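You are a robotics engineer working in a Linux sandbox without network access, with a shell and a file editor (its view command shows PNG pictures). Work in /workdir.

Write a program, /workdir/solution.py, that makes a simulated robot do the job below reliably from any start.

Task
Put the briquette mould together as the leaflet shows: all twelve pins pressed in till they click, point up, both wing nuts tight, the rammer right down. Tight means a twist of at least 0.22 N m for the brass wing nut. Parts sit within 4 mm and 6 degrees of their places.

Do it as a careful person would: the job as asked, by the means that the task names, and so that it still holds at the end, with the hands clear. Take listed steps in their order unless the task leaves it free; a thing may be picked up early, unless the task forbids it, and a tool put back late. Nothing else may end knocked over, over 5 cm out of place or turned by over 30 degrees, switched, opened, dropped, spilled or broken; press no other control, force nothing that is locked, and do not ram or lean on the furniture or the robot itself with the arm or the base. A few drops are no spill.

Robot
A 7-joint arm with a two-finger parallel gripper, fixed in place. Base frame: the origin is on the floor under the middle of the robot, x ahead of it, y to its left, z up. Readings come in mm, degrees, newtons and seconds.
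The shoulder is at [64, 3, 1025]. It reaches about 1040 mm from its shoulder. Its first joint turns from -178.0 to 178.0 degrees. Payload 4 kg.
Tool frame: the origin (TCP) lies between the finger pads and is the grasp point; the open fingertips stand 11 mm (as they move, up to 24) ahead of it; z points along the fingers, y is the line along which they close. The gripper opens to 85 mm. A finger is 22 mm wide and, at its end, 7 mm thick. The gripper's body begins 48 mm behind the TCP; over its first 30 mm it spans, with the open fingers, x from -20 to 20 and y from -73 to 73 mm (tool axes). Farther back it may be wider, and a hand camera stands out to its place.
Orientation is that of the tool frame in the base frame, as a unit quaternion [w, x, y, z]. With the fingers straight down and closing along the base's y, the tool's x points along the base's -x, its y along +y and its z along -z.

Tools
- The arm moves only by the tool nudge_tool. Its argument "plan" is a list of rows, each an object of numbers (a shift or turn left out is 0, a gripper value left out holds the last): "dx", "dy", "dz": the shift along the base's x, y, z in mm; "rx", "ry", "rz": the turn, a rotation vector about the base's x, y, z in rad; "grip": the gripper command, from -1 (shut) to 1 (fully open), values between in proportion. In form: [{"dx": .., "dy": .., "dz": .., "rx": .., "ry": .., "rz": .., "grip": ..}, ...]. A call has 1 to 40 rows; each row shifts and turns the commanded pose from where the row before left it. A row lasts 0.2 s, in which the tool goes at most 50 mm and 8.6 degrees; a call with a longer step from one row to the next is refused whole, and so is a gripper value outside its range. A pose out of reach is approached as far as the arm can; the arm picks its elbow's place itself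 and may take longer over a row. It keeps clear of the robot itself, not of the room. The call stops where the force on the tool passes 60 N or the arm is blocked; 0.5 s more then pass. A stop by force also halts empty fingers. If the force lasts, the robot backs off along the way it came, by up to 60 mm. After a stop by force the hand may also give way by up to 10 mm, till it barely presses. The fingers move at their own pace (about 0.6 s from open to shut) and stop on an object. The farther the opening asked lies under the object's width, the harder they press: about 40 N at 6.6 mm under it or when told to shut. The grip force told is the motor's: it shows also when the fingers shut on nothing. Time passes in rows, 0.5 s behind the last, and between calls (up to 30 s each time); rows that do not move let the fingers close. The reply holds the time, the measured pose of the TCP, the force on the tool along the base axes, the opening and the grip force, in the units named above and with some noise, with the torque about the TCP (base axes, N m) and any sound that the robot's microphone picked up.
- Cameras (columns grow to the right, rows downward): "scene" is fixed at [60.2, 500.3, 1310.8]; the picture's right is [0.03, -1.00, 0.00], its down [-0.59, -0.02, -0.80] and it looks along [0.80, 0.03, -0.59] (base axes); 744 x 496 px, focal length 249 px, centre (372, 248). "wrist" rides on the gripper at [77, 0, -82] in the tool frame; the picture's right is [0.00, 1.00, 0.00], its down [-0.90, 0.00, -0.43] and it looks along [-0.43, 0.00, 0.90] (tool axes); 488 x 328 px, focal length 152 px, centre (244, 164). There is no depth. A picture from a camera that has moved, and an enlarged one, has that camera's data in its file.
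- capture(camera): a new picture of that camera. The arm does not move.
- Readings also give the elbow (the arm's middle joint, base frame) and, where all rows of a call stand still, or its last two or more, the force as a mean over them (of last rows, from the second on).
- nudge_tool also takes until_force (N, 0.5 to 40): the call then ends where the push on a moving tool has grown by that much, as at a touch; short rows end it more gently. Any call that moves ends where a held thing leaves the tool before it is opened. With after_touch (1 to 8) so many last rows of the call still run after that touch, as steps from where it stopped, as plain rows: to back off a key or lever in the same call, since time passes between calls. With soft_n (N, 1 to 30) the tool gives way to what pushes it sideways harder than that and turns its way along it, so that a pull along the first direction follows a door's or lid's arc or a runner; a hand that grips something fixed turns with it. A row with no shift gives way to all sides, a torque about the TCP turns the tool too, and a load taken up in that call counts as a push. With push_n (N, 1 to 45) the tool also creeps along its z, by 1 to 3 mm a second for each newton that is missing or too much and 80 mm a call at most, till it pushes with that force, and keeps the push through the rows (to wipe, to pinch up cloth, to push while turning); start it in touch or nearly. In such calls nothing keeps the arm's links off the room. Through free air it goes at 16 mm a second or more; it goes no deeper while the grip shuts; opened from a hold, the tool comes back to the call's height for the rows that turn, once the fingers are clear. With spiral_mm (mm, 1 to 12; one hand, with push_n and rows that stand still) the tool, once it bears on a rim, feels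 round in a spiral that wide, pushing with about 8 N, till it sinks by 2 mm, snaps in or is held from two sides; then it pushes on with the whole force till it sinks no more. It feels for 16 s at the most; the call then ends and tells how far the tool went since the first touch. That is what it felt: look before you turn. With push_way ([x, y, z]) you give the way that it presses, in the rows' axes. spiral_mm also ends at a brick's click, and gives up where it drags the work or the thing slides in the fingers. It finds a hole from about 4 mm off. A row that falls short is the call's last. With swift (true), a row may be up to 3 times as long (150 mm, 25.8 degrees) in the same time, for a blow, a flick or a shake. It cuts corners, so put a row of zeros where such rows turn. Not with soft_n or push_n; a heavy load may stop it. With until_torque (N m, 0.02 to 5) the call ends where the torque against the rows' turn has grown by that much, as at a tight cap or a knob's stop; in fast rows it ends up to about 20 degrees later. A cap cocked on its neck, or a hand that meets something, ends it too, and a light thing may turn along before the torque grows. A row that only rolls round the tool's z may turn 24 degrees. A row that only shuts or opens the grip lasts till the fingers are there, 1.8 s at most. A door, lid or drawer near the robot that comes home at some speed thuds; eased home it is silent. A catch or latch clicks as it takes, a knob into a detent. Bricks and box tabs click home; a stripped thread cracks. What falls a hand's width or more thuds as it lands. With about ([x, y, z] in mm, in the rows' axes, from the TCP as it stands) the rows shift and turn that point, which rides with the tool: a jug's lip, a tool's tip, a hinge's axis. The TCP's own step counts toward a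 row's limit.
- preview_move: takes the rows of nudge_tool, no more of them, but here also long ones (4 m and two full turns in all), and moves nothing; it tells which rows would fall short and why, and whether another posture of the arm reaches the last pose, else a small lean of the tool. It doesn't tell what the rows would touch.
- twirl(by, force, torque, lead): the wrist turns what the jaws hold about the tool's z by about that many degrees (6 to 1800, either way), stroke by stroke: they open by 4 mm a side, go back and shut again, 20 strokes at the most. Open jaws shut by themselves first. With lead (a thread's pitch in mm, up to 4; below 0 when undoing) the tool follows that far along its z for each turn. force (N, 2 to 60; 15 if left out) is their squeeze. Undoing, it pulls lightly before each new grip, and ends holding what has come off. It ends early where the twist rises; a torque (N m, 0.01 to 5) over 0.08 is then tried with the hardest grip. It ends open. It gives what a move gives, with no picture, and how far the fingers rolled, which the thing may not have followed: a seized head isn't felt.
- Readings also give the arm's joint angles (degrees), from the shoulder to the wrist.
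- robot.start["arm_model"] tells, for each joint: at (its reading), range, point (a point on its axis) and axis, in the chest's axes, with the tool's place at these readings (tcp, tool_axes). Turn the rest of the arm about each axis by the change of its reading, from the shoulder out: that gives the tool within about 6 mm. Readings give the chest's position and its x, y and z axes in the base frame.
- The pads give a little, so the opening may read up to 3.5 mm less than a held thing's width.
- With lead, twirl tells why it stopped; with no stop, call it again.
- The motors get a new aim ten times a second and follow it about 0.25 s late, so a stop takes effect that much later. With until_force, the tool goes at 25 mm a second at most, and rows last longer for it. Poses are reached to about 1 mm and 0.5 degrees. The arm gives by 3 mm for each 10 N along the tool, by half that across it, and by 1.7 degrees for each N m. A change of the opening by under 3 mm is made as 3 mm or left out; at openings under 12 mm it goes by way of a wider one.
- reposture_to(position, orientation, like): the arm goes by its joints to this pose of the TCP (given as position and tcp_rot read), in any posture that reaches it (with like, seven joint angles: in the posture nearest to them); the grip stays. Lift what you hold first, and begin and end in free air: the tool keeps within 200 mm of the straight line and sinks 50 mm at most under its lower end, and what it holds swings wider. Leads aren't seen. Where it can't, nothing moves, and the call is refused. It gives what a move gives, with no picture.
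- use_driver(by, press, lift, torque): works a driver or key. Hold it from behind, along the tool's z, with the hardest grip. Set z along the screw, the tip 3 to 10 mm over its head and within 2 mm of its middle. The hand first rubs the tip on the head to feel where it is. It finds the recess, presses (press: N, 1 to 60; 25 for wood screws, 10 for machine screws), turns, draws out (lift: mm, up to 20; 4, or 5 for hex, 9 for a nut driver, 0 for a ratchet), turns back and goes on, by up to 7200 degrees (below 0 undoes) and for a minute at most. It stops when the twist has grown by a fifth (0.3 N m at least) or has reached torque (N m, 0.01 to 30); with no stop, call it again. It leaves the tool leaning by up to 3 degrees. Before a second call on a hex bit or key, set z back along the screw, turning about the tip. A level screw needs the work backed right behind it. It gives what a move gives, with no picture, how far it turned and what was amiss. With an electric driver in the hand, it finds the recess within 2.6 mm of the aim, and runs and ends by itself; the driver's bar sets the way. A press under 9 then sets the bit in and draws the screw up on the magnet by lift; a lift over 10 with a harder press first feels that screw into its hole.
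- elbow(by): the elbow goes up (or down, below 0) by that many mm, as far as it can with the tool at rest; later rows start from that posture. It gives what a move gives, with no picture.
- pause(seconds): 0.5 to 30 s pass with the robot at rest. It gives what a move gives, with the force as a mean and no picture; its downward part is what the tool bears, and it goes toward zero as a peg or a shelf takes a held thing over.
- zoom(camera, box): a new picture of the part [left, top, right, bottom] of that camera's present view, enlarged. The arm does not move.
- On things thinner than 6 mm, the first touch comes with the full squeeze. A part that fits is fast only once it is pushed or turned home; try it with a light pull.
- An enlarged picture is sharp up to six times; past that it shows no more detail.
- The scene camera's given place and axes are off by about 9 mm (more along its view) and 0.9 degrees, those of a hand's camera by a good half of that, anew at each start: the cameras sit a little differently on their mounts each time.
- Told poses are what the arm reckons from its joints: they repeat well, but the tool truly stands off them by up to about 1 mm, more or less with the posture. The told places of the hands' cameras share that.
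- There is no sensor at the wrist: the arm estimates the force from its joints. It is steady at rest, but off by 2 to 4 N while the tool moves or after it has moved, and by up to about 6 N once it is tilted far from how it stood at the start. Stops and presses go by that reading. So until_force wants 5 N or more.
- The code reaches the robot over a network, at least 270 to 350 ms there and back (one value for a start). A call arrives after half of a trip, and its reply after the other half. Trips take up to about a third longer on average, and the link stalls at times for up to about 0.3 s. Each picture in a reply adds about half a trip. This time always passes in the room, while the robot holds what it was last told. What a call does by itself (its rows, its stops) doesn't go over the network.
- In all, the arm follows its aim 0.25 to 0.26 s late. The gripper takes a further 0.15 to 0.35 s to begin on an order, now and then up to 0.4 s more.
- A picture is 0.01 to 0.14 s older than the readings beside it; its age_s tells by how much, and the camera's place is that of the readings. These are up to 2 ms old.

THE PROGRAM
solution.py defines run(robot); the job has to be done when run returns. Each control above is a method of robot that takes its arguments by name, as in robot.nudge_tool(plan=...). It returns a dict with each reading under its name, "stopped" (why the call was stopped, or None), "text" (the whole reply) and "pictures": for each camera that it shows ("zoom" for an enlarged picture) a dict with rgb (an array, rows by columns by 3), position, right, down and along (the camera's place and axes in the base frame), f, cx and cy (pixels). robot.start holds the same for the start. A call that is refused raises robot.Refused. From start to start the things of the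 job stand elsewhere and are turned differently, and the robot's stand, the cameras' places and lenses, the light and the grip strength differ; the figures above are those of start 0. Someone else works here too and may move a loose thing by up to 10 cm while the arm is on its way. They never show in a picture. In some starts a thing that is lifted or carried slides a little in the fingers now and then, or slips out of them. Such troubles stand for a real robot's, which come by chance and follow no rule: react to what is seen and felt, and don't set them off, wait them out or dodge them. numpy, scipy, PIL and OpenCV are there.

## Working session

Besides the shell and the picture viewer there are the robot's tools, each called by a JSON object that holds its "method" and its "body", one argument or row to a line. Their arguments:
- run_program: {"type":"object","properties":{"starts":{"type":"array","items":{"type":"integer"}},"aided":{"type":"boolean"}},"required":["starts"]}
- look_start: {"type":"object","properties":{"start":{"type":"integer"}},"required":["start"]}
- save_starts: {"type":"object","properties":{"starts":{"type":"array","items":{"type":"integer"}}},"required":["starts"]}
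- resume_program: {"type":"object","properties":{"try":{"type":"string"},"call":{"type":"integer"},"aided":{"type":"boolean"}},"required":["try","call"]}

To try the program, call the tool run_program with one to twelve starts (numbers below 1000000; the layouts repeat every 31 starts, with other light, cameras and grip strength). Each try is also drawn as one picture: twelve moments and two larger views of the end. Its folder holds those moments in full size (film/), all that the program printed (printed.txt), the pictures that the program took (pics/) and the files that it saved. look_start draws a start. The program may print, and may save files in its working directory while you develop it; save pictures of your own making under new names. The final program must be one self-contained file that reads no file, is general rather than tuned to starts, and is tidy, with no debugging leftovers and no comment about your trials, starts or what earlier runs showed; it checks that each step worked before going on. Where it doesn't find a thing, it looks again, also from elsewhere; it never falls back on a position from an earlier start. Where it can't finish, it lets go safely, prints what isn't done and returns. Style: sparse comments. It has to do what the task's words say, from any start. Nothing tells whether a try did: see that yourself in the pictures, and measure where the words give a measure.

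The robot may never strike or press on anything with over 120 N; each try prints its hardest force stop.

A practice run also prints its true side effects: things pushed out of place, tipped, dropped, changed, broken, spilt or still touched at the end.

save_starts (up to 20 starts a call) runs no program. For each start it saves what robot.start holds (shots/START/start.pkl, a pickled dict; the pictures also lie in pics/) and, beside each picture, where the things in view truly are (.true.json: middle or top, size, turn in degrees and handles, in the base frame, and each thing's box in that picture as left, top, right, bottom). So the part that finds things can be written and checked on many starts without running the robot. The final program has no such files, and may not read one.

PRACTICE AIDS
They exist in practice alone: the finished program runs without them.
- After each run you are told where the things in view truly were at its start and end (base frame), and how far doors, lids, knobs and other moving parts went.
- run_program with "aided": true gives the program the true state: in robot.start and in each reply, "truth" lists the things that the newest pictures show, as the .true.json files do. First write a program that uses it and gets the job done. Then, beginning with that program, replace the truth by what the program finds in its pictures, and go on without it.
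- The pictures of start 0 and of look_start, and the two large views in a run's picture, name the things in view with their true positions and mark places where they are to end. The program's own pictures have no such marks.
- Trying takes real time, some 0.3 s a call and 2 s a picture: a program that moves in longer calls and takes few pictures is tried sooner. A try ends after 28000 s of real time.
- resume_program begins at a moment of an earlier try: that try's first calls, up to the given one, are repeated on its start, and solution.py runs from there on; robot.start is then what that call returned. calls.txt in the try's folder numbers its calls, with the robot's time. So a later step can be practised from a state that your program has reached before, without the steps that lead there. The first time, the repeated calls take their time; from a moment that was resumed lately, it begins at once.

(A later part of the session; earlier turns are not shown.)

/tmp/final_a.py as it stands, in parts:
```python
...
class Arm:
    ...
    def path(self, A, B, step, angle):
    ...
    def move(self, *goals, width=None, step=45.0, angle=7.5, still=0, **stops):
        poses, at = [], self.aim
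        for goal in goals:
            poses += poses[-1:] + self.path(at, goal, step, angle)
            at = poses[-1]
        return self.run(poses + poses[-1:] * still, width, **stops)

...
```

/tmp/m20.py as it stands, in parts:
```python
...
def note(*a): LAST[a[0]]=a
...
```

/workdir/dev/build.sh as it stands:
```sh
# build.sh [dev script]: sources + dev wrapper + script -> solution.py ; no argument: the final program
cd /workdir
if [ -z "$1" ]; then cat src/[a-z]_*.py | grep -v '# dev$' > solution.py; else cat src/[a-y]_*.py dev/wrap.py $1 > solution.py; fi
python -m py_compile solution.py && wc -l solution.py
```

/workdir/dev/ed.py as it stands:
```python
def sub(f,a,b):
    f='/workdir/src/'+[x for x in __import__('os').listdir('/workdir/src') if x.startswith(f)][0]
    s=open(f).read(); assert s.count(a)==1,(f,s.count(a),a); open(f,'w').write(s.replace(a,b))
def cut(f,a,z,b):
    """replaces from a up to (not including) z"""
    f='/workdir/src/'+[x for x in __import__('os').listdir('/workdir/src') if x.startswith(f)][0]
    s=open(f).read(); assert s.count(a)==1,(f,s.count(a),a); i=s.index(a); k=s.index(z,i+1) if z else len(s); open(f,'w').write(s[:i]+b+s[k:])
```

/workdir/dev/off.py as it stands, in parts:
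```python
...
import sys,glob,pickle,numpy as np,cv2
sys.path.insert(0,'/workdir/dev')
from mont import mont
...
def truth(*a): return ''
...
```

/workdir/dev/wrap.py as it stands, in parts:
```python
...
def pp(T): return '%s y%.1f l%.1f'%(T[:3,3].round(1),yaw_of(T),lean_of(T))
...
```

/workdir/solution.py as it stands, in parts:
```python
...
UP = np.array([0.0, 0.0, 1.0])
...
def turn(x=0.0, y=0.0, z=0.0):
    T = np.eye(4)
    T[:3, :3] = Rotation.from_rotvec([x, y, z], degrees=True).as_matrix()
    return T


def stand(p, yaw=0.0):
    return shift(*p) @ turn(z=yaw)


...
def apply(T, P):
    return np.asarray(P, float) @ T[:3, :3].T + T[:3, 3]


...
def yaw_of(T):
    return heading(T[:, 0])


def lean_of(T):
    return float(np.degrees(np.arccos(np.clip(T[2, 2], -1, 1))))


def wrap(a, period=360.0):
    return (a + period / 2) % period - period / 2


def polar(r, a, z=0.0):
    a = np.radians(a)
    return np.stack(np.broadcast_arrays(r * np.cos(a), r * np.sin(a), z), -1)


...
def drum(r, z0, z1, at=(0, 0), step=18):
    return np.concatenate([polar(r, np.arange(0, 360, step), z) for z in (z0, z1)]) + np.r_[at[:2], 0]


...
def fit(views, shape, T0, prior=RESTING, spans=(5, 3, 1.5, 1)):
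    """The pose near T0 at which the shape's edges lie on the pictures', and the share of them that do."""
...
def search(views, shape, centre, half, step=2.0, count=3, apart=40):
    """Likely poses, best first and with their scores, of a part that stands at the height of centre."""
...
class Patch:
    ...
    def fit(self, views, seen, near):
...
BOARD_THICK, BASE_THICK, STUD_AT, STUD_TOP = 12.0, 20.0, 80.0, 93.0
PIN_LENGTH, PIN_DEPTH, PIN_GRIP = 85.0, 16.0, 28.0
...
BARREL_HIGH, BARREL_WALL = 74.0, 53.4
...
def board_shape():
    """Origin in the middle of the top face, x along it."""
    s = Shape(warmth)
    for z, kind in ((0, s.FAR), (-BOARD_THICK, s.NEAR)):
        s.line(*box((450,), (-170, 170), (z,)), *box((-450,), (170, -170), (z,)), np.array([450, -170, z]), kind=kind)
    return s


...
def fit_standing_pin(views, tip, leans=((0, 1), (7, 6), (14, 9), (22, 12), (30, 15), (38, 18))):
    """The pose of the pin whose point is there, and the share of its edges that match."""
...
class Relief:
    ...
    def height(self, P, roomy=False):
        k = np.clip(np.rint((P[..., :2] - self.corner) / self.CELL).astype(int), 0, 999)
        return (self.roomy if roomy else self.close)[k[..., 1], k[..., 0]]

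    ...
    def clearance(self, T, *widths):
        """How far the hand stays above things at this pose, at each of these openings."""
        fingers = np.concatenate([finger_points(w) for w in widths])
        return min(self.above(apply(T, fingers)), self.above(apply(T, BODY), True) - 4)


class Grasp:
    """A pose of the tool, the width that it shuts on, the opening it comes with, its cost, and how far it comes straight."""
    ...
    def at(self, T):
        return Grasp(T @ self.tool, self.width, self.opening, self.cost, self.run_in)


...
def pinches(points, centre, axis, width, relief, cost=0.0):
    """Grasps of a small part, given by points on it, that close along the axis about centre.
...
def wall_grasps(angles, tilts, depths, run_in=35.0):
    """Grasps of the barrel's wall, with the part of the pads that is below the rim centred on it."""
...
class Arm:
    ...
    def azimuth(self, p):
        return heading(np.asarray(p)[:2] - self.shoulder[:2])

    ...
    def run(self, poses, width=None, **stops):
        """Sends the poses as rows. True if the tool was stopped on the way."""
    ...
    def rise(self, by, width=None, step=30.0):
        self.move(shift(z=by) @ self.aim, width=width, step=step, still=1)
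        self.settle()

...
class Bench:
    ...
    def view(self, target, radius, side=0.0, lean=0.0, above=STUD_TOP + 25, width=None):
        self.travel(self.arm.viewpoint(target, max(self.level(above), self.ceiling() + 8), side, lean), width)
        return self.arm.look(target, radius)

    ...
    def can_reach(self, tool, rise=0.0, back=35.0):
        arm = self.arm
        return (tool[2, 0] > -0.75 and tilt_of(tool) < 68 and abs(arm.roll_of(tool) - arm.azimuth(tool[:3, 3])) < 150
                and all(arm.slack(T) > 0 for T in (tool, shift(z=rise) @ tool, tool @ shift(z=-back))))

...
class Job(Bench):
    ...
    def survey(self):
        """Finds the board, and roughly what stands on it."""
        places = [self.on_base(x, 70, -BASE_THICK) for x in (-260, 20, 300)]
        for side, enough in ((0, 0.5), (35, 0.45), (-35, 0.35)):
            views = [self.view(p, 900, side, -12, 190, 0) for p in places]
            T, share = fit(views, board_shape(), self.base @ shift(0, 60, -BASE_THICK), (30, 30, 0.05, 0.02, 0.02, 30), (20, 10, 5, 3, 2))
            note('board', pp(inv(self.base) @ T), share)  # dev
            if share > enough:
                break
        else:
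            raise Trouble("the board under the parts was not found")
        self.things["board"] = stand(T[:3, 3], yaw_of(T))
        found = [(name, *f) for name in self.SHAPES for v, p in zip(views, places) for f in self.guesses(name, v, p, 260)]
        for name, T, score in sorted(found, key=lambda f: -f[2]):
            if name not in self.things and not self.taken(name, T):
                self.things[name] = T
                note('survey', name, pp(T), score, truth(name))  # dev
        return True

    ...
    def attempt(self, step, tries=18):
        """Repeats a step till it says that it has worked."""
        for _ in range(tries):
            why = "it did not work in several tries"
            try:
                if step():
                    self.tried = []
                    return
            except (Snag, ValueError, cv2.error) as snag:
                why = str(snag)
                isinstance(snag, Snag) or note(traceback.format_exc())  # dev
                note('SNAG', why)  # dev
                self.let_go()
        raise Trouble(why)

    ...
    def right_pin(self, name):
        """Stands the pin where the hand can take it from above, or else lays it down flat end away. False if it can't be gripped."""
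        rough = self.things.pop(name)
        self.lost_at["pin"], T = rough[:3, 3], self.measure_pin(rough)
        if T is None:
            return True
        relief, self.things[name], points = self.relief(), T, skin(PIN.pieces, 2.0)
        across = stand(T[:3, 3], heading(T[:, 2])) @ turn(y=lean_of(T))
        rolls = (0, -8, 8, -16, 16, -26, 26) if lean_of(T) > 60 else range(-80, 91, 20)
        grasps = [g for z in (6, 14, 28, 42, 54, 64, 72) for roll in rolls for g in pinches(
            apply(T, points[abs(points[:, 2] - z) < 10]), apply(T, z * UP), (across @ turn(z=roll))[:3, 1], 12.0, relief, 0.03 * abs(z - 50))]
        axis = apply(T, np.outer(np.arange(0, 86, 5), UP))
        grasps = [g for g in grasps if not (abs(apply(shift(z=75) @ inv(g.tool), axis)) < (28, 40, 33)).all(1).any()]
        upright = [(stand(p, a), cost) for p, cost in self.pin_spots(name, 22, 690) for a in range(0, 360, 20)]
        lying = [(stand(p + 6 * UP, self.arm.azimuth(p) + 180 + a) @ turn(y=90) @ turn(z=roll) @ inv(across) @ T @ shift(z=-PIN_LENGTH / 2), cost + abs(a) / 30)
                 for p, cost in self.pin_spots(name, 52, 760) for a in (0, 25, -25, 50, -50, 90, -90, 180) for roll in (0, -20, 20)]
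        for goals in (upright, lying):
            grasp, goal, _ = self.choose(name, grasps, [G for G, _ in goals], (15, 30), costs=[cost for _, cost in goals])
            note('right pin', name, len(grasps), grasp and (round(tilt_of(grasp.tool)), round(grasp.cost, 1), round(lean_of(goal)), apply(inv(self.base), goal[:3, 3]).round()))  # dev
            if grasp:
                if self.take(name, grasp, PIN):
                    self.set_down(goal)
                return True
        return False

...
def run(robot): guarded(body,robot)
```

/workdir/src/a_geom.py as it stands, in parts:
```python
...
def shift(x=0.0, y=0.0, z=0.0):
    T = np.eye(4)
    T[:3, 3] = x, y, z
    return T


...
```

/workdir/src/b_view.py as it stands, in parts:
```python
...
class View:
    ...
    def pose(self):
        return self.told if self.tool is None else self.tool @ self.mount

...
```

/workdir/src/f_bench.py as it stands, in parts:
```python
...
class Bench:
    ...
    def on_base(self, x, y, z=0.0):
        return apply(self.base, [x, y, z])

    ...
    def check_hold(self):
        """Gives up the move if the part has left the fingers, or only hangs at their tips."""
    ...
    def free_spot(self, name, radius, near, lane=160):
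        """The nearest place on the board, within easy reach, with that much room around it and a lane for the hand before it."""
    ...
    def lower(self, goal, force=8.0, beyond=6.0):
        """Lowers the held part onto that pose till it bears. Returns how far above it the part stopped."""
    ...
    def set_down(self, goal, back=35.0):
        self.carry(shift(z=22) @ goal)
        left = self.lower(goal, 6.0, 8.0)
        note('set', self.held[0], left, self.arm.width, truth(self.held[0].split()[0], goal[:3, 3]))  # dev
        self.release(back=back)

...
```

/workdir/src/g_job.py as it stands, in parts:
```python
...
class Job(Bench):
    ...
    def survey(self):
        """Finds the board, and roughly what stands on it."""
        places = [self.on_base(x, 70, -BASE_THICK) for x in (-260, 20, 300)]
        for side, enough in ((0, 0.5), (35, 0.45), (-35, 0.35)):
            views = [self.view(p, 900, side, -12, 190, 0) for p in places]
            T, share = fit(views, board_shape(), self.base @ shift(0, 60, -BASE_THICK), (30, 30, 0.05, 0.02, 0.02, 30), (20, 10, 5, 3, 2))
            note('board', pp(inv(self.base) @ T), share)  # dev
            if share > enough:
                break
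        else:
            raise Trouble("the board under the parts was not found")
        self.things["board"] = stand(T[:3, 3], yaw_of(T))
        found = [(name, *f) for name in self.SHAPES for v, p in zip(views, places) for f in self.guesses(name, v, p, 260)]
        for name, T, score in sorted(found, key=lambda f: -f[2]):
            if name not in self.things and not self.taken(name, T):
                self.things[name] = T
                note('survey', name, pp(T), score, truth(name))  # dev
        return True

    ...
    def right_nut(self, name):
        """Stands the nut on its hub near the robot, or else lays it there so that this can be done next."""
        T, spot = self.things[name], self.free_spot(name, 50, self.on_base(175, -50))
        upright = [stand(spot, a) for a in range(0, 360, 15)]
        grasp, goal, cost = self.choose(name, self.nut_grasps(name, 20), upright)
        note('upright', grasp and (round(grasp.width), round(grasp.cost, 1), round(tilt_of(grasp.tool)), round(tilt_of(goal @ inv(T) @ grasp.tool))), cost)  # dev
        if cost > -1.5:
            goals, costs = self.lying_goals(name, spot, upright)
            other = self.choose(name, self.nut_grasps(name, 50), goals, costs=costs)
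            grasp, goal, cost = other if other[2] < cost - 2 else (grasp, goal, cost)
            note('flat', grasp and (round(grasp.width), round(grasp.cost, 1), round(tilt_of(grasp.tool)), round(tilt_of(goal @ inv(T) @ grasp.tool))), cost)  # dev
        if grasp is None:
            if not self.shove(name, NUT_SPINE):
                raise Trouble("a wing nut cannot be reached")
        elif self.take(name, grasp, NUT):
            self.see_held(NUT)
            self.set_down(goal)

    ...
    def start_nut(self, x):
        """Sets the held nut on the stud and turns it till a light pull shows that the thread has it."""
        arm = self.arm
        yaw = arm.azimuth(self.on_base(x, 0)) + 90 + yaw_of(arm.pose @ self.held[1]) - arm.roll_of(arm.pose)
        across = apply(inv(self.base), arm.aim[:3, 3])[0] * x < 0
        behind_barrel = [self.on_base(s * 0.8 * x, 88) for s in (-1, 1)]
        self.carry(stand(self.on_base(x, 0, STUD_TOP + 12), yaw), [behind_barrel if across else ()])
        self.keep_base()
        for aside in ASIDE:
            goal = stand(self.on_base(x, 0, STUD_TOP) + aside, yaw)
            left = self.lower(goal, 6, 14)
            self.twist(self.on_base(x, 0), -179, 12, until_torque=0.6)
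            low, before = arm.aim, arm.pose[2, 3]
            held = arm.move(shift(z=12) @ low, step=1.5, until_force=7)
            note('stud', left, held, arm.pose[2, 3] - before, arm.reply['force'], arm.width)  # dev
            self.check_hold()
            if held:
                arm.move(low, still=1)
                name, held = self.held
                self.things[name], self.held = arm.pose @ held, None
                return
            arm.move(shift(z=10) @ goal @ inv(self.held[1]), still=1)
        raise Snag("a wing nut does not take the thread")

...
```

View /tmp/a.png

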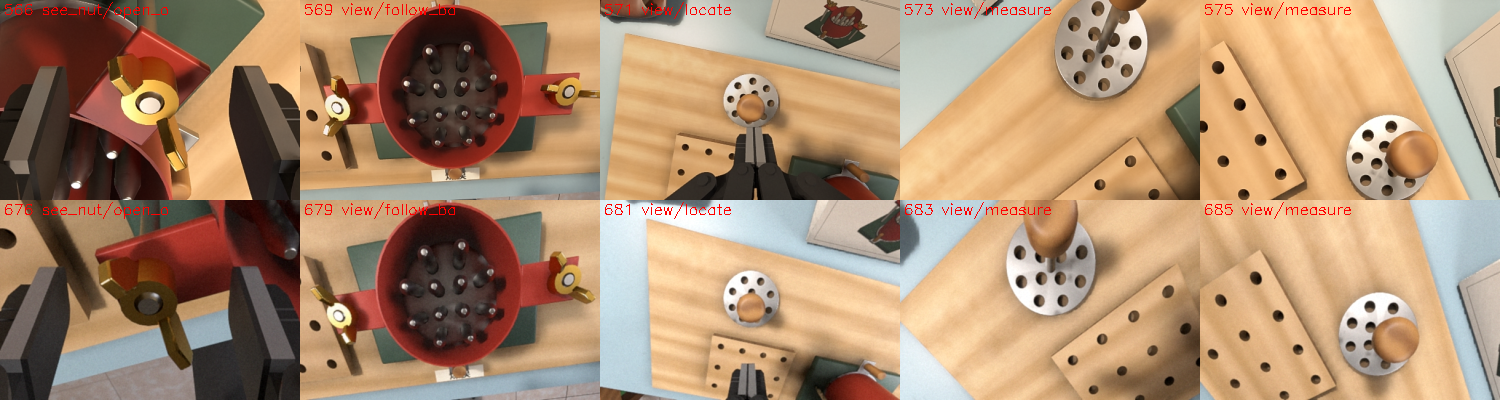

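```bash
cd /workdir; python - <<'EOF'
import glob,re
for f in sorted(glob.glob('src/*.py')):
    s=open(f).read()
    s=re.sub(r'\n{4,}','\n\n\n',s).strip('\n')+'\n'
    if not f.endswith('a_geom.py'): s='\n\n'+s
    open(f,'w').write(s)
EOF
sh dev/build.sh; python - <<'EOF'
import ast,re,collections
s=open('/workdir/solution.py').read()
t=ast.parse(s)
names=collections.Counter(re.findall(r'[A-Za-z_][A-Za-z_0-9]*',s))
defs=[n.name for n in ast.walk(t) if isinstance(n,(ast.FunctionDef,ast.ClassDef))]
for n in t.body:
    if isinstance(n,ast.Assign):
        for x in ast.walk(n.targets[0]):
            if isinstance(x,ast.Name): defs.append(x.id)
    if isinstance(n,(ast.Import,ast.ImportFrom)): defs+=[a.asname or a.name for a in n.names]
print('unused',[d for d in defs if names[d]<2])
# unused locals / args
for f in ast.walk(t):
    if isinstance(f,ast.FunctionDef):
        st={x.id for x in ast.walk(f) if isinstance(x,ast.Name) and isinstance(x.ctx,ast.Store)}|{a.arg for a in f.args.args}
        ld={x.id for x in ast.walk(f) if isinstance(x,ast.Name) and isinstance(x.ctx,ast.Load)}
        u=st-ld-{'_','self'}
        if u: print('local',f.name,u)
# attributes only stored
st=collections.Counter(x.attr for x in ast.walk(t) if isinstance(x,ast.Attribute) and isinstance(x.ctx,ast.Store))
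ld=collections.Counter(x.attr for x in ast.walk(t) if isinstance(x,ast.Attribute) and isinstance(x.ctx,ast.Load))
print('attrs',[a for a in st if not ld[a]])
import builtins
glob=set(defs)|set(dir(builtins))
allst={x.id for x in ast.walk(t) if isinstance(x,ast.Name) and isinstance(x.ctx,ast.Store)}|{a.arg for x in ast.walk(t) if isinstance(x,ast.arguments) for a in x.args+([x.vararg] if x.vararg else [])+([x.kwarg] if x.kwarg else [])+x.kwonlyargs}|{x.name for x in ast.walk(t) if isinstance(x,ast.ExceptHandler)}
print('undefined',{x.id for x in ast.walk(t) if isinstance(x,ast.Name)}-glob-allst)
L=s.split('\n'); print(len(L),'lines; long:',collections.Counter(len(l)//10*10 for l in L if len(l)>130))
print([l for l in L if re.search(r'note\(|truth|open\(|pickle|print\(|# dev|trial|earlier',l)])
print('\n'.join(l for l in L if l.strip().startswith('#')))
EOF
```

```text
2318 solution.py
unused []
local set_down {'left'}
local survey {'score'}
local right_nut {'T'}
local start_nut {'before', 'left'}
attrs []
undefined set()
2319 lines; long: Counter({130: 27, 140: 8, 150: 2, 160: 1})
['            print(f"Could not {what}: {why}.")', '            print("Not done: " + "; ".join(name for name, _ in steps[k:]) + ".")', '    print("The mould is assembled.")']
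# ---------------------------------------------------------------- poses (4 x 4)
# ---------------------------------------------------------------- pictures
# ---------------------------------------------------------------- the parts
# The room that each part takes up, as convex pieces.
# A pin: origin in the middle of its flat end, z toward the point.
# A wing nut: origin under its hub, z along the thread, x through the wings.
# ---------------------------------------------------------------- keeping clear
# ---------------------------------------------------------------- parts that have tumbled
# For each part: its solid, its finder, its grasps, and the leans from which it comes to stand when it is let go.
# ---------------------------------------------------------------- the arm
# ---------------------------------------------------------------- the job
    # ---- the base
    # ---- finding the parts
    # ---- the pins
    # ---- the lifter
    # ---- the barrel
    # ---- the wing nuts
    # ---- the rammer
# ---------------------------------------------------------------- the leaflet
```

```bash
cd /workdir; cat > /tmp/e4.py <<'EOF'
import sys; sys.path.insert(0,'/workdir/dev')
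from ed import *
sub('f_', '''        left = self.lower(goal, 6.0, 8.0)
        note('set', self.held[0], left, self.arm.width,''', '''        self.lower(goal, 6.0, 8.0)
        note('set', self.held[0], self.arm.width,''')
sub('g_', "for name, T, score in sorted(found", "for name, T, _ in sorted(found")
sub('g_', "note('survey', name, pp(T), score, truth(name))", "note('survey', name, pp(T), _, truth(name))")
sub('g_', '''        T, spot = self.things[name], self.free_spot(name, 50, self.on_base(175, -50))
''', '''        T = self.things[name]  # dev
        spot = self.free_spot(name, 50, self.on_base(175, -50))
''')
sub('g_', '''            left = self.lower(goal, 6, 14)
''', '''            self.lower(goal, 6, 14)
''')
sub('g_', '''            low, before = arm.aim, arm.pose[2, 3]
            held = arm.move(shift(z=12) @ low, step=1.5, until_force=7)
            note('stud', left, held, arm.pose[2, 3] - before, arm.reply['force'], arm.width)  # dev
            self.check_hold()
            if held:
''', '''            low = arm.aim
            caught = arm.move(shift(z=12) @ low, step=1.5, until_force=7)
            note('stud', 0, caught, arm.reply['force'], arm.width)  # dev
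            self.check_hold()
            if caught:
''')
EOF
python /tmp/e4.py; grep -nE '^.{136,}$' src/*.py | grep -v '# dev$'
```

```text
src/b_view.py:330:        guesses = [stand(middle, yaw) @ turn(x=tip) @ turn(z=roll) @ shift(*-self.middle) for yaw in range(0, 360, 20) for tip, roll in self.lies]
src/d_room.py:25:BODY = np.concatenate([drum(r, z, z - 15) for r, z in ((40, -72), (44, -102), (45, -132), (48, -170), (48, -215), (48, -260), (48, -305))]
src/d_room.py:115:        worth = np.where((foul < -1.2) & (room > 0.4), np.minimum(hold, 6) + 0.3 * np.minimum(room, 3) + 0.4 * np.minimum(-foul, 3), -9)
src/d_tumble.py:56:        fits = [fit(views, self, T @ side, loose, (4, 3, 2, 1.5, 1)) for T, _ in sorted(faces, key=lambda f: -f[1])[:5] for side in sides]
src/d_tumble.py:64:BARREL_PATCH = Patch(BARREL, 40 * UP, lambda view, near: (redness(view.rgb) > 0.25) & (view.free > 0), (2500, 40000), (27, 9, 4, 2, 1.2),
src/d_tumble.py:73:    tab = [Grasp(shift(y=POST_AT) @ turn(z=90) @ turn(y=tilt) @ shift(z=11 - tip_ahead(26)), 25.8, 38, 1) for tilt in (-30, -15, 0, 15)]
src/d_tumble.py:81:    return [g for g in grasps if ears.clearance(g.tool, g.width, g.opening) > 1] + [g.at(shift(z=BARREL_HIGH) @ turn(x=180)) for g in grasps]
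src/d_tumble.py:86:    return [Grasp(down(46 * UP, a, tilt) @ shift(z=9 - tip_ahead(10)), 10, 30, 0, 55) for a in range(0, 360, 20) for tilt in (50, 57, 64, 80, 100)]
src/f_bench.py:153:            if not self.can_reach(g.tool, rise[0], g.run_in) or any(start.clearance(g.tool @ shift(z=-back), *widths) < 0.3 for back, widths in (
src/f_bench.py:170:        before = spots[:, None, None] + np.arange(0, lane + 1, 20)[:, None, None] * toward[:, None, None] + polar(35, np.arange(0, 360, 30))
src/f_bench.py:264:                    to_edge = (0.1 + 0.2 * falls) * max(-125 - apply(board, after)[:, 1].min(), 0) - (2 * falls + 3 * across) * min(board[1, :3] @ way, 0)
src/f_bench.py:271:        tools = [down([0, 0, 0], yaw, tilt) @ turn(z=roll) for tilt in (0, 15, 30, 45) for yaw in range(0, 360, 30) for roll in (0, 90)[:1 + (tilt > 0)]]
src/f_bench.py:333:                    self.things["base"] = stand(T[:3, 3], arm.azimuth(T[:3, 3]) - 90 + wrap(yaw_of(T) - arm.azimuth(T[:3, 3]) + 90, 180))
src/g_job.py:17:            T, share = fit(views, board_shape(), self.base @ shift(0, 60, -BASE_THICK), (30, 30, 0.05, 0.02, 0.02, 30), (20, 10, 5, 3, 2))
src/g_job.py:97:        T, grasps = self.things[name], [Grasp(g.tool @ turn(z=a), g.width, g.opening, g.cost, g.run_in) for g in holds() for a in (0, 180)]
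src/g_job.py:264:        found = [(T, share - 0.58) for T, share in (fit_standing_pin(views, p) for p in list(filter(self.off_known_pins, tips))[:2]) if share]
src/g_job.py:285:                    found.append((rough, mark, fit_standing_pin(views, mark + 3 * UP, ((0, 1), (7, 6)))[1] if lean_of(rough) < 45 else 0.62))
src/g_job.py:327:            apply(T, points[abs(points[:, 2] - z) < 10]), apply(T, z * UP), (across @ turn(z=roll))[:3, 1], 12.0, relief, 0.03 * abs(z - 50))]
src/g_job.py:331:        lying = [(stand(p + 6 * UP, self.arm.azimuth(p) + 180 + a) @ turn(y=90) @ turn(z=roll) @ inv(across) @ T @ shift(z=-PIN_LENGTH / 2), cost + abs(a) / 30)
src/g_job.py:539:        grasps = [g.at(T) for g in wall_grasps([a for a in range(0, 360, 10) if 25 < a % 180 < 155], range(0, 66, 5), (20, 16, 12, 9, 6))]
```

```bash
cd /workdir; cat > /tmp/e5.py <<'EOF'
import sys; sys.path.insert(0,'/workdir/dev')
from ed import *
sub('b_', '''@ shift(*-self.middle) for yaw in range(0, 360, 20) for tip, roll in self.lies]''', '''@ shift(*-self.middle)
                   for yaw in range(0, 360, 20) for tip, roll in self.lies]''')
sub('d_r', '''BODY = np.concatenate([drum(r, z, z - 15) for r, z in ((40, -72), (44, -102), (45, -132), (48, -170), (48, -215), (48, -260), (48, -305))]
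''', '''BODY = np.concatenate([drum(r, z, z - 15) for r, z in ((40, -72), (44, -102), (45, -132))]
                      + [drum(48, z, z - 15) for z in (-170, -215, -260, -305)]
''')
sub('d_r', '''        worth = np.where((foul < -1.2) & (room > 0.4), np.minimum(hold, 6) + 0.3 * np.minimum(room, 3) + 0.4 * np.minimum(-foul, 3), -9)
''', '''        worth = np.minimum(hold, 6) + 0.3 * np.minimum(room, 3) + 0.4 * np.minimum(-foul, 3)
        worth = np.where((foul < -1.2) & (room > 0.4), worth, -9)
''')
sub('d_t', '''        fits = [fit(views, self, T @ side, loose, (4, 3, 2, 1.5, 1)) for T, _ in sorted(faces, key=lambda f: -f[1])[:5] for side in sides]
''', '''        faces.sort(key=lambda f: -f[1])
        fits = [fit(views, self, T @ side, loose, (4, 3, 2, 1.5, 1)) for T, _ in faces[:5] for side in sides]
''')
sub('d_t', '''(view.free > 0), (2500, 40000), (27, 9, 4, 2, 1.2),
''', '''(view.free > 0),
                     (2500, 40000), (27, 9, 4, 2, 1.2),
''')
sub('d_t', '''25.8, 38, 1) for tilt in''', '''25.8, 38, 1)
           for tilt in''')
sub('d_t', '''    return [g for g in grasps if ears.clearance(g.tool, g.width, g.opening) > 1] + [g.at(shift(z=BARREL_HIGH) @ turn(x=180)) for g in grasps]
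''', '''    at_top = [g for g in grasps if ears.clearance(g.tool, g.width, g.opening) > 1]
    return at_top + [g.at(shift(z=BARREL_HIGH) @ turn(x=180)) for g in grasps]
''')
sub('d_t', '''10, 30, 0, 55) for a in''', '''10, 30, 0, 55)
            for a in''')
sub('f_', '''            if not self.can_reach(g.tool, rise[0], g.run_in) or any(start.clearance(g.tool @ shift(z=-back), *widths) < 0.3 for back, widths in (
                    (0, (g.width, g.opening)), (15, (g.opening,)), (g.run_in, (g.opening,)))):
                continue
''', '''            approach = (0, (g.width, g.opening)), (15, (g.opening,)), (g.run_in, (g.opening,))
            if not self.can_reach(g.tool, rise[0], g.run_in) or any(
                    start.clearance(g.tool @ shift(z=-back), *widths) < 0.3 for back, widths in approach):
                continue
''')
sub('f_', '''        before = spots[:, None, None] + np.arange(0, lane + 1, 20)[:, None, None] * toward[:, None, None] + polar(35, np.arange(0, 360, 30))
        flat &= relief.height(before, True).max((1, 2)) < board[2, 3] + 30
''', '''        before = spots[:, None, None] + np.arange(0, lane + 1, 20)[:, None, None] * toward[:, None, None]
        flat &= relief.height(before + polar(35, np.arange(0, 360, 30)), True).max((1, 2)) < board[2, 3] + 30
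''')
sub('f_', '''.min(), 0) - (2 * falls + 3 * across) * min(board[1, :3] @ way, 0)
''', '''.min(), 0)
                    to_edge -= (2 * falls + 3 * across) * min(board[1, :3] @ way, 0)
''')
sub('f_', '''@ turn(z=roll) for tilt in (0, 15, 30, 45) for yaw''', '''@ turn(z=roll)
                 for tilt in (0, 15, 30, 45) for yaw''')
sub('f_', '''                    self.things["base"] = stand(T[:3, 3], arm.azimuth(T[:3, 3]) - 90 + wrap(yaw_of(T) - arm.azimuth(T[:3, 3]) + 90, 180))
''', '''                    right = arm.azimuth(T[:3, 3]) - 90
                    self.things["base"] = stand(T[:3, 3], right + wrap(yaw_of(T) - right, 180))
''')
sub('g_', '''        for side, enough in ((0, 0.5), (35, 0.45), (-35, 0.35)):
''', '''        guess = self.base @ shift(0, 60, -BASE_THICK)
        for side, enough in ((0, 0.5), (35, 0.45), (-35, 0.35)):
''')
sub('g_', '''board_shape(), self.base @ shift(0, 60, -BASE_THICK), (30''', '''board_shape(), guess, (30''')
sub('g_', '''        T, grasps = self.things[name], [Grasp(g.tool @ turn(z=a), g.width, g.opening, g.cost, g.run_in) for g in holds() for a in (0, 180)]
        spot, relief = self.free_spot(name, 75, self.on_base(200, -40)), self.relief(name)
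''', '''        grasps = [Grasp(g.tool @ turn(z=a), g.width, g.opening, g.cost, g.run_in) for g in holds() for a in (0, 180)]
        T, spot, relief = self.things[name], self.free_spot(name, 75, self.on_base(200, -40)), self.relief(name)
''')
sub('g_', '''        found = [(T, share - 0.58) for T, share in (fit_standing_pin(views, p) for p in list(filter(self.off_known_pins, tips))[:2]) if share]
''', '''        standing = [fit_standing_pin(views, p) for p in list(filter(self.off_known_pins, tips))[:2]]
        found = [(T, share - 0.58) for T, share in standing if share]
''')
sub('g_', '''                    found.append((rough, mark, fit_standing_pin(views, mark + 3 * UP, ((0, 1), (7, 6)))[1] if lean_of(rough) < 45 else 0.62))
''', '''                    share = fit_standing_pin(views, mark + 3 * UP, ((0, 1), (7, 6)))[1] if lean_of(rough) < 45 else 0.62
                    found.append((rough, mark, share))
''')
sub('g_', '''        grasps = [g for z in (6, 14, 28, 42, 54, 64, 72) for roll in rolls for g in pinches(
            apply(T, points[abs(points[:, 2] - z) < 10]), apply(T, z * UP), (across @ turn(z=roll))[:3, 1], 12.0, relief, 0.03 * abs(z - 50))]
''', '''        grasps = [g for z in (6, 14, 28, 42, 54, 64, 72) for roll in rolls
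                  for g in pinches(apply(T, points[abs(points[:, 2] - z) < 10]), apply(T, z * UP),
                                   (across @ turn(z=roll))[:3, 1], 12.0, relief, 0.03 * abs(z - 50))]
''')
sub('g_', '''        lying = [(stand(p + 6 * UP, self.arm.azimuth(p) + 180 + a) @ turn(y=90) @ turn(z=roll) @ inv(across) @ T @ shift(z=-PIN_LENGTH / 2), cost + abs(a) / 30)
''', '''        centred = inv(across) @ T @ shift(z=-PIN_LENGTH / 2)
        lying = [(stand(p + 6 * UP, self.arm.azimuth(p) + 180 + a) @ turn(y=90) @ turn(z=roll) @ centred, cost + abs(a) / 30)
''')
sub('g_', '''        grasps = [g.at(T) for g in wall_grasps([a for a in range(0, 360, 10) if 25 < a % 180 < 155], range(0, 66, 5), (20, 16, 12, 9, 6))]
''', '''        off_ears = [a for a in range(0, 360, 10) if 25 < a % 180 < 155]
        grasps = [g.at(T) for g in wall_grasps(off_ears, range(0, 66, 5), (20, 16, 12, 9, 6))]
''')
EOF
python /tmp/e5.py; sh dev/build.sh; grep -cE '^.{136,}$' solution.py; python - <<'EOF'
import importlib.util,numpy as np,sys,subprocess
def load(p,n):
    sp=importlib.util.spec_from_file_location(n,p); m=importlib.util.module_from_spec(sp); sp.loader.exec_module(m); return m
subprocess.run("cat /tmp/src_bak8/[a-z]_*.py | grep -v '# dev$' > /tmp/old_sol.py",shell=True)
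a,b=load('/tmp/old_sol.py','a'),load('/workdir/solution.py','b')
print(np.allclose(a.BODY,b.BODY))
for f in ('lifter_holds','barrel_holds','rammer_holds'):
    print(f,np.allclose([g.tool for g in getattr(a,f)()],[g.tool for g in getattr(b,f)()]))
EOF
diff /tmp/old_sol.py solution.py | grep -c '^[<>]'; cp solution.py /tmp/final_v1.py; tail -40 solution.py
```

```text
2336 solution.py
0
True
lifter_holds True
barrel_holds True
rammer_holds True
120
        self.release(16, 45)
        return self.press_rammer(12)

    def press_rammer(self, force):
        """Presses on the knob. True if the rammer is right down."""
        knob = np.r_[self.base[:2, 3], self.things["rammer"][2, 3] + RAMMER_HIGH]
        top = self.press_on(knob, force) - self.level(LIFTER_THICK + RAMMER_HIGH)
        return abs(top) < 3


# ---------------------------------------------------------------- the leaflet

def run(robot):
    job = Job(robot)
    steps = [("find the base", job.find_base),
             ("calibrate the hand camera", job.calibrate),
             ("look over the board", job.survey),
             ("find the pins", job.find_pins),
             ("press in the pins", job.press_pins),
             ("put the lifter over the pins", job.fit_lifter),
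             ("check the pins", job.check_pins),
             ("find the wing nuts", job.find_nuts),
             ("put the barrel on", job.fit_barrel),
             ("put on the first wing nut", lambda: job.fit_nut("nut 0", STUD_AT)),
             ("put on the second wing nut", lambda: job.fit_nut("nut 1", -STUD_AT)),
             ("tighten the second wing nut", lambda: job.tighten("nut 1", -STUD_AT)),
             ("tighten the first wing nut", lambda: job.tighten("nut 0", STUD_AT)),
             ("check the second wing nut", lambda: job.tighten("nut 1", -STUD_AT)),
             ("push the rammer right down", job.fit_rammer)]
    for k, (what, step) in enumerate(steps):
        try:
            job.attempt(step)
        except Exception as why:
            with suppress(Trouble):
                job.let_go()
            print(f"Could not {what}: {why}.")
            print("Not done: " + "; ".join(name for name, _ in steps[k:]) + ".")
            return
    job.arm.rise(80, width=85)
    print("The mould is assembled.")
```

```bash
cd /workdir; python - <<'EOF'
import sys; sys.path.insert(0,'/workdir/dev')
from ed import *
sub('g_', '''                note('SNAG', why)  # dev
''', '''                note('SNAG', why)  # dev
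                print(f"Trying again: {why}.")
''')
EOF
sh dev/build.sh; cp solution.py /tmp/final_v1.py
```

```text
2337 solution.py
```

{"method": "run_program", "body": {
  "starts": [79,80,81]
}}

```text
start 79: the program ran to its end; ended at 1362 s after 584 calls; force stops 0; side effects: none; picture: runs/040_start79/film.png
truly, at the start (base frame, mm): briquette lifter middle [643.0, 233.0, 767.0], turned -135.0 degrees; mould barrel middle [837.0, 181.0, 784.0], turned 35.0 degrees; coal rammer middle [458.0, 618.0, 805.0], turned 168.0 degrees; core pin middle [216.0, 527.0, 789.0], turned -45.0 degrees; core pin middle [247.0, 496.0, 789.0], turned -45.0 degrees; core pin middle [278.0, 465.0, 789.0], turned -45.0 degrees; core pin middle [309.0, 433.0, 789.0], turned -45.0 degrees; core pin middle [251.0, 562.0, 789.0], turned -45.0 degrees; core pin middle [282.0, 531.0, 789.0], turned -45.0 degrees; core pin middle [313.0, 500.0, 789.0], turned -45.0 degrees; core pin middle [344.0, 469.0, 789.0], turned -45.0 degrees; core pin middle [286.0, 598.0, 789.0], turned -45.0 degrees; core pin middle [317.0, 566.0, 789.0], turned -45.0 degrees; core pin middle [349.0, 535.0, 789.0], turned -45.0 degrees; core pin middle [380.0, 504.0, 789.0], turned -45.0 degrees; brass wing nut middle [600.0, 42.0, 743.0], turned 5.0 degrees
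truly, at the end (base frame, mm): briquette lifter middle [467.0, 353.0, 787.0], turned 135.0 degrees; mould barrel middle [468.0, 354.0, 809.0], turned -45.0 degrees; coal rammer middle [466.0, 353.0, 830.0], turned 135.0 degrees; core pin middle [481.0, 319.0, 793.0], turned -48.0 degrees; core pin middle [481.0, 387.0, 793.0], turned -42.0 degrees; core pin middle [452.0, 353.0, 793.0], turned -45.0 degrees; core pin middle [482.0, 353.0, 793.0], turned -45.0 degrees; core pin middle [453.0, 319.0, 793.0], turned -42.0 degrees; core pin middle [453.0, 387.0, 793.0], turned -47.0 degrees; core pin middle [501.0, 367.0, 793.0], turned -48.0 degrees; core pin middle [467.0, 368.0, 793.0], turned -46.0 degrees; core pin middle [434.0, 339.0, 793.0], turned -48.0 degrees; core pin middle [434.0, 367.0, 793.0], turned -42.0 degrees; core pin middle [501.0, 339.0, 794.0], turned -43.0 degrees; core pin middle [467.0, 338.0, 794.0], turned -45.0 degrees; brass wing nut middle [411.0, 410.0, 858.0], turned -132.0 degrees
Trying again: the nut 0 slipped from the fingers.
The mould is assembled.

start 80: the program ran to its end; ended at 1412 s after 620 calls; force stops 0; side effects: none; picture: runs/040_start80/film.png
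truly, at the start (base frame, mm): briquette lifter middle [689.0, 273.0, 767.0], turned -45.0 degrees; mould barrel middle [952.0, 244.0, 784.0], turned 143.0 degrees; coal rammer middle [517.0, 704.0, 805.0], turned -127.0 degrees; core pin middle [286.0, 598.0, 789.0], turned -45.0 degrees; core pin middle [317.0, 567.0, 789.0], turned -45.0 degrees; core pin middle [348.0, 535.0, 789.0], turned -45.0 degrees; core pin middle [380.0, 504.0, 789.0], turned -45.0 degrees; core pin middle [321.0, 633.0, 789.0], turned -45.0 degrees; core pin middle [353.0, 602.0, 789.0], turned -45.0 degrees; core pin middle [384.0, 571.0, 789.0], turned -45.0 degrees; core pin middle [415.0, 540.0, 789.0], turned -45.0 degrees; core pin middle [357.0, 668.0, 789.0], turned -45.0 degrees; core pin middle [388.0, 637.0, 789.0], turned -45.0 degrees; core pin middle [419.0, 606.0, 789.0], turned -45.0 degrees; core pin middle [450.0, 575.0, 789.0], turned -45.0 degrees; brass wing nut middle [771.0, 116.0, 755.0], turned 128.0 degrees
truly, at the end (base frame, mm): briquette lifter middle [537.0, 424.0, 787.0], turned -45.0 degrees; mould barrel middle [538.0, 423.0, 809.0], turned 134.0 degrees; coal rammer middle [537.0, 424.0, 830.0], turned -135.0 degrees; core pin middle [551.0, 390.0, 793.0], turned -48.0 degrees; core pin middle [551.0, 458.0, 793.0], turned -42.0 degrees; core pin middle [522.0, 424.0, 794.0], turned -45.0 degrees; core pin middle [552.0, 424.0, 793.0], turned -45.0 degrees; core pin middle [523.0, 390.0, 794.0], turned -41.0 degrees; core pin middle [523.0, 458.0, 793.0], turned -48.0 degrees; core pin middle [537.0, 409.0, 794.0], turned -46.0 degrees; core pin middle [537.0, 439.0, 793.0], turned -46.0 degrees; core pin middle [503.0, 438.0, 793.0], turned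 -130.0 degrees; core pin middle [571.0, 410.0, 793.0], turned -127.0 degrees; core pin middle [571.0, 438.0, 793.0], turned 13.0 degrees; brass wing nut middle [593.0, 367.0, 858.0], turned -104.0 degrees; brass wing nut middle [481.0, 481.0, 858.0], turned -99.0 degrees
The mould is assembled.

start 81: the program ran to its end; ended at 1356 s after 616 calls; force stops 0; side effects: none; picture: runs/040_start81/film.png
truly, at the start (base frame, mm): briquette lifter middle [760.0, 202.0, 767.0], turned -45.0 degrees; mould barrel middle [955.0, 212.0, 784.0], turned -45.0 degrees; coal rammer middle [592.0, 732.0, 801.0], turned 44.0 degrees; core pin middle [357.0, 527.0, 789.0], turned -45.0 degrees; core pin middle [388.0, 496.0, 789.0], turned -45.0 degrees; core pin middle [419.0, 465.0, 789.0], turned -45.0 degrees; core pin middle [450.0, 433.0, 789.0], turned -45.0 degrees; core pin middle [392.0, 562.0, 789.0], turned -45.0 degrees; core pin middle [424.0, 531.0, 789.0], turned -45.0 degrees; core pin middle [455.0, 500.0, 789.0], turned -45.0 degrees; core pin middle [486.0, 469.0, 789.0], turned -45.0 degrees; core pin middle [428.0, 598.0, 789.0], turned -45.0 degrees; core pin middle [459.0, 566.0, 789.0], turned -45.0 degrees; core pin middle [490.0, 535.0, 789.0], turned -45.0 degrees; core pin middle [521.0, 504.0, 789.0], turned -45.0 degrees; brass wing nut middle [763.0, 19.0, 743.0], turned -109.0 degrees
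truly, at the end (base frame, mm): briquette lifter middle [607.0, 353.0, 787.0], turned -45.0 degrees; mould barrel middle [608.0, 353.0, 809.0], turned -45.0 degrees; coal rammer middle [607.0, 353.0, 830.0], turned 45.0 degrees; core pin middle [622.0, 319.0, 793.0], turned -47.0 degrees; core pin middle [642.0, 367.0, 793.0], turned -48.0 degrees; core pin middle [593.0, 353.0, 793.0], turned -45.0 degrees; core pin middle [623.0, 353.0, 793.0], turned -45.0 degrees; core pin middle [594.0, 319.0, 793.0], turned -42.0 degrees; core pin middle [642.0, 339.0, 793.0], turned -43.0 degrees; core pin middle [608.0, 338.0, 793.0], turned -45.0 degrees; core pin middle [608.0, 368.0, 793.0], turned -46.0 degrees; core pin middle [574.0, 339.0, 794.0], turned -82.0 degrees; core pin middle [574.0, 367.0, 793.0], turned -42.0 degrees; core pin middle [594.0, 387.0, 793.0], turned -48.0 degrees; core pin middle [622.0, 387.0, 793.0], turned -44.0 degrees; brass wing nut middle [552.0, 410.0, 858.0], turned 43.0 degrees
Trying again: the base was not seen in its place.
The mould is assembled.
```

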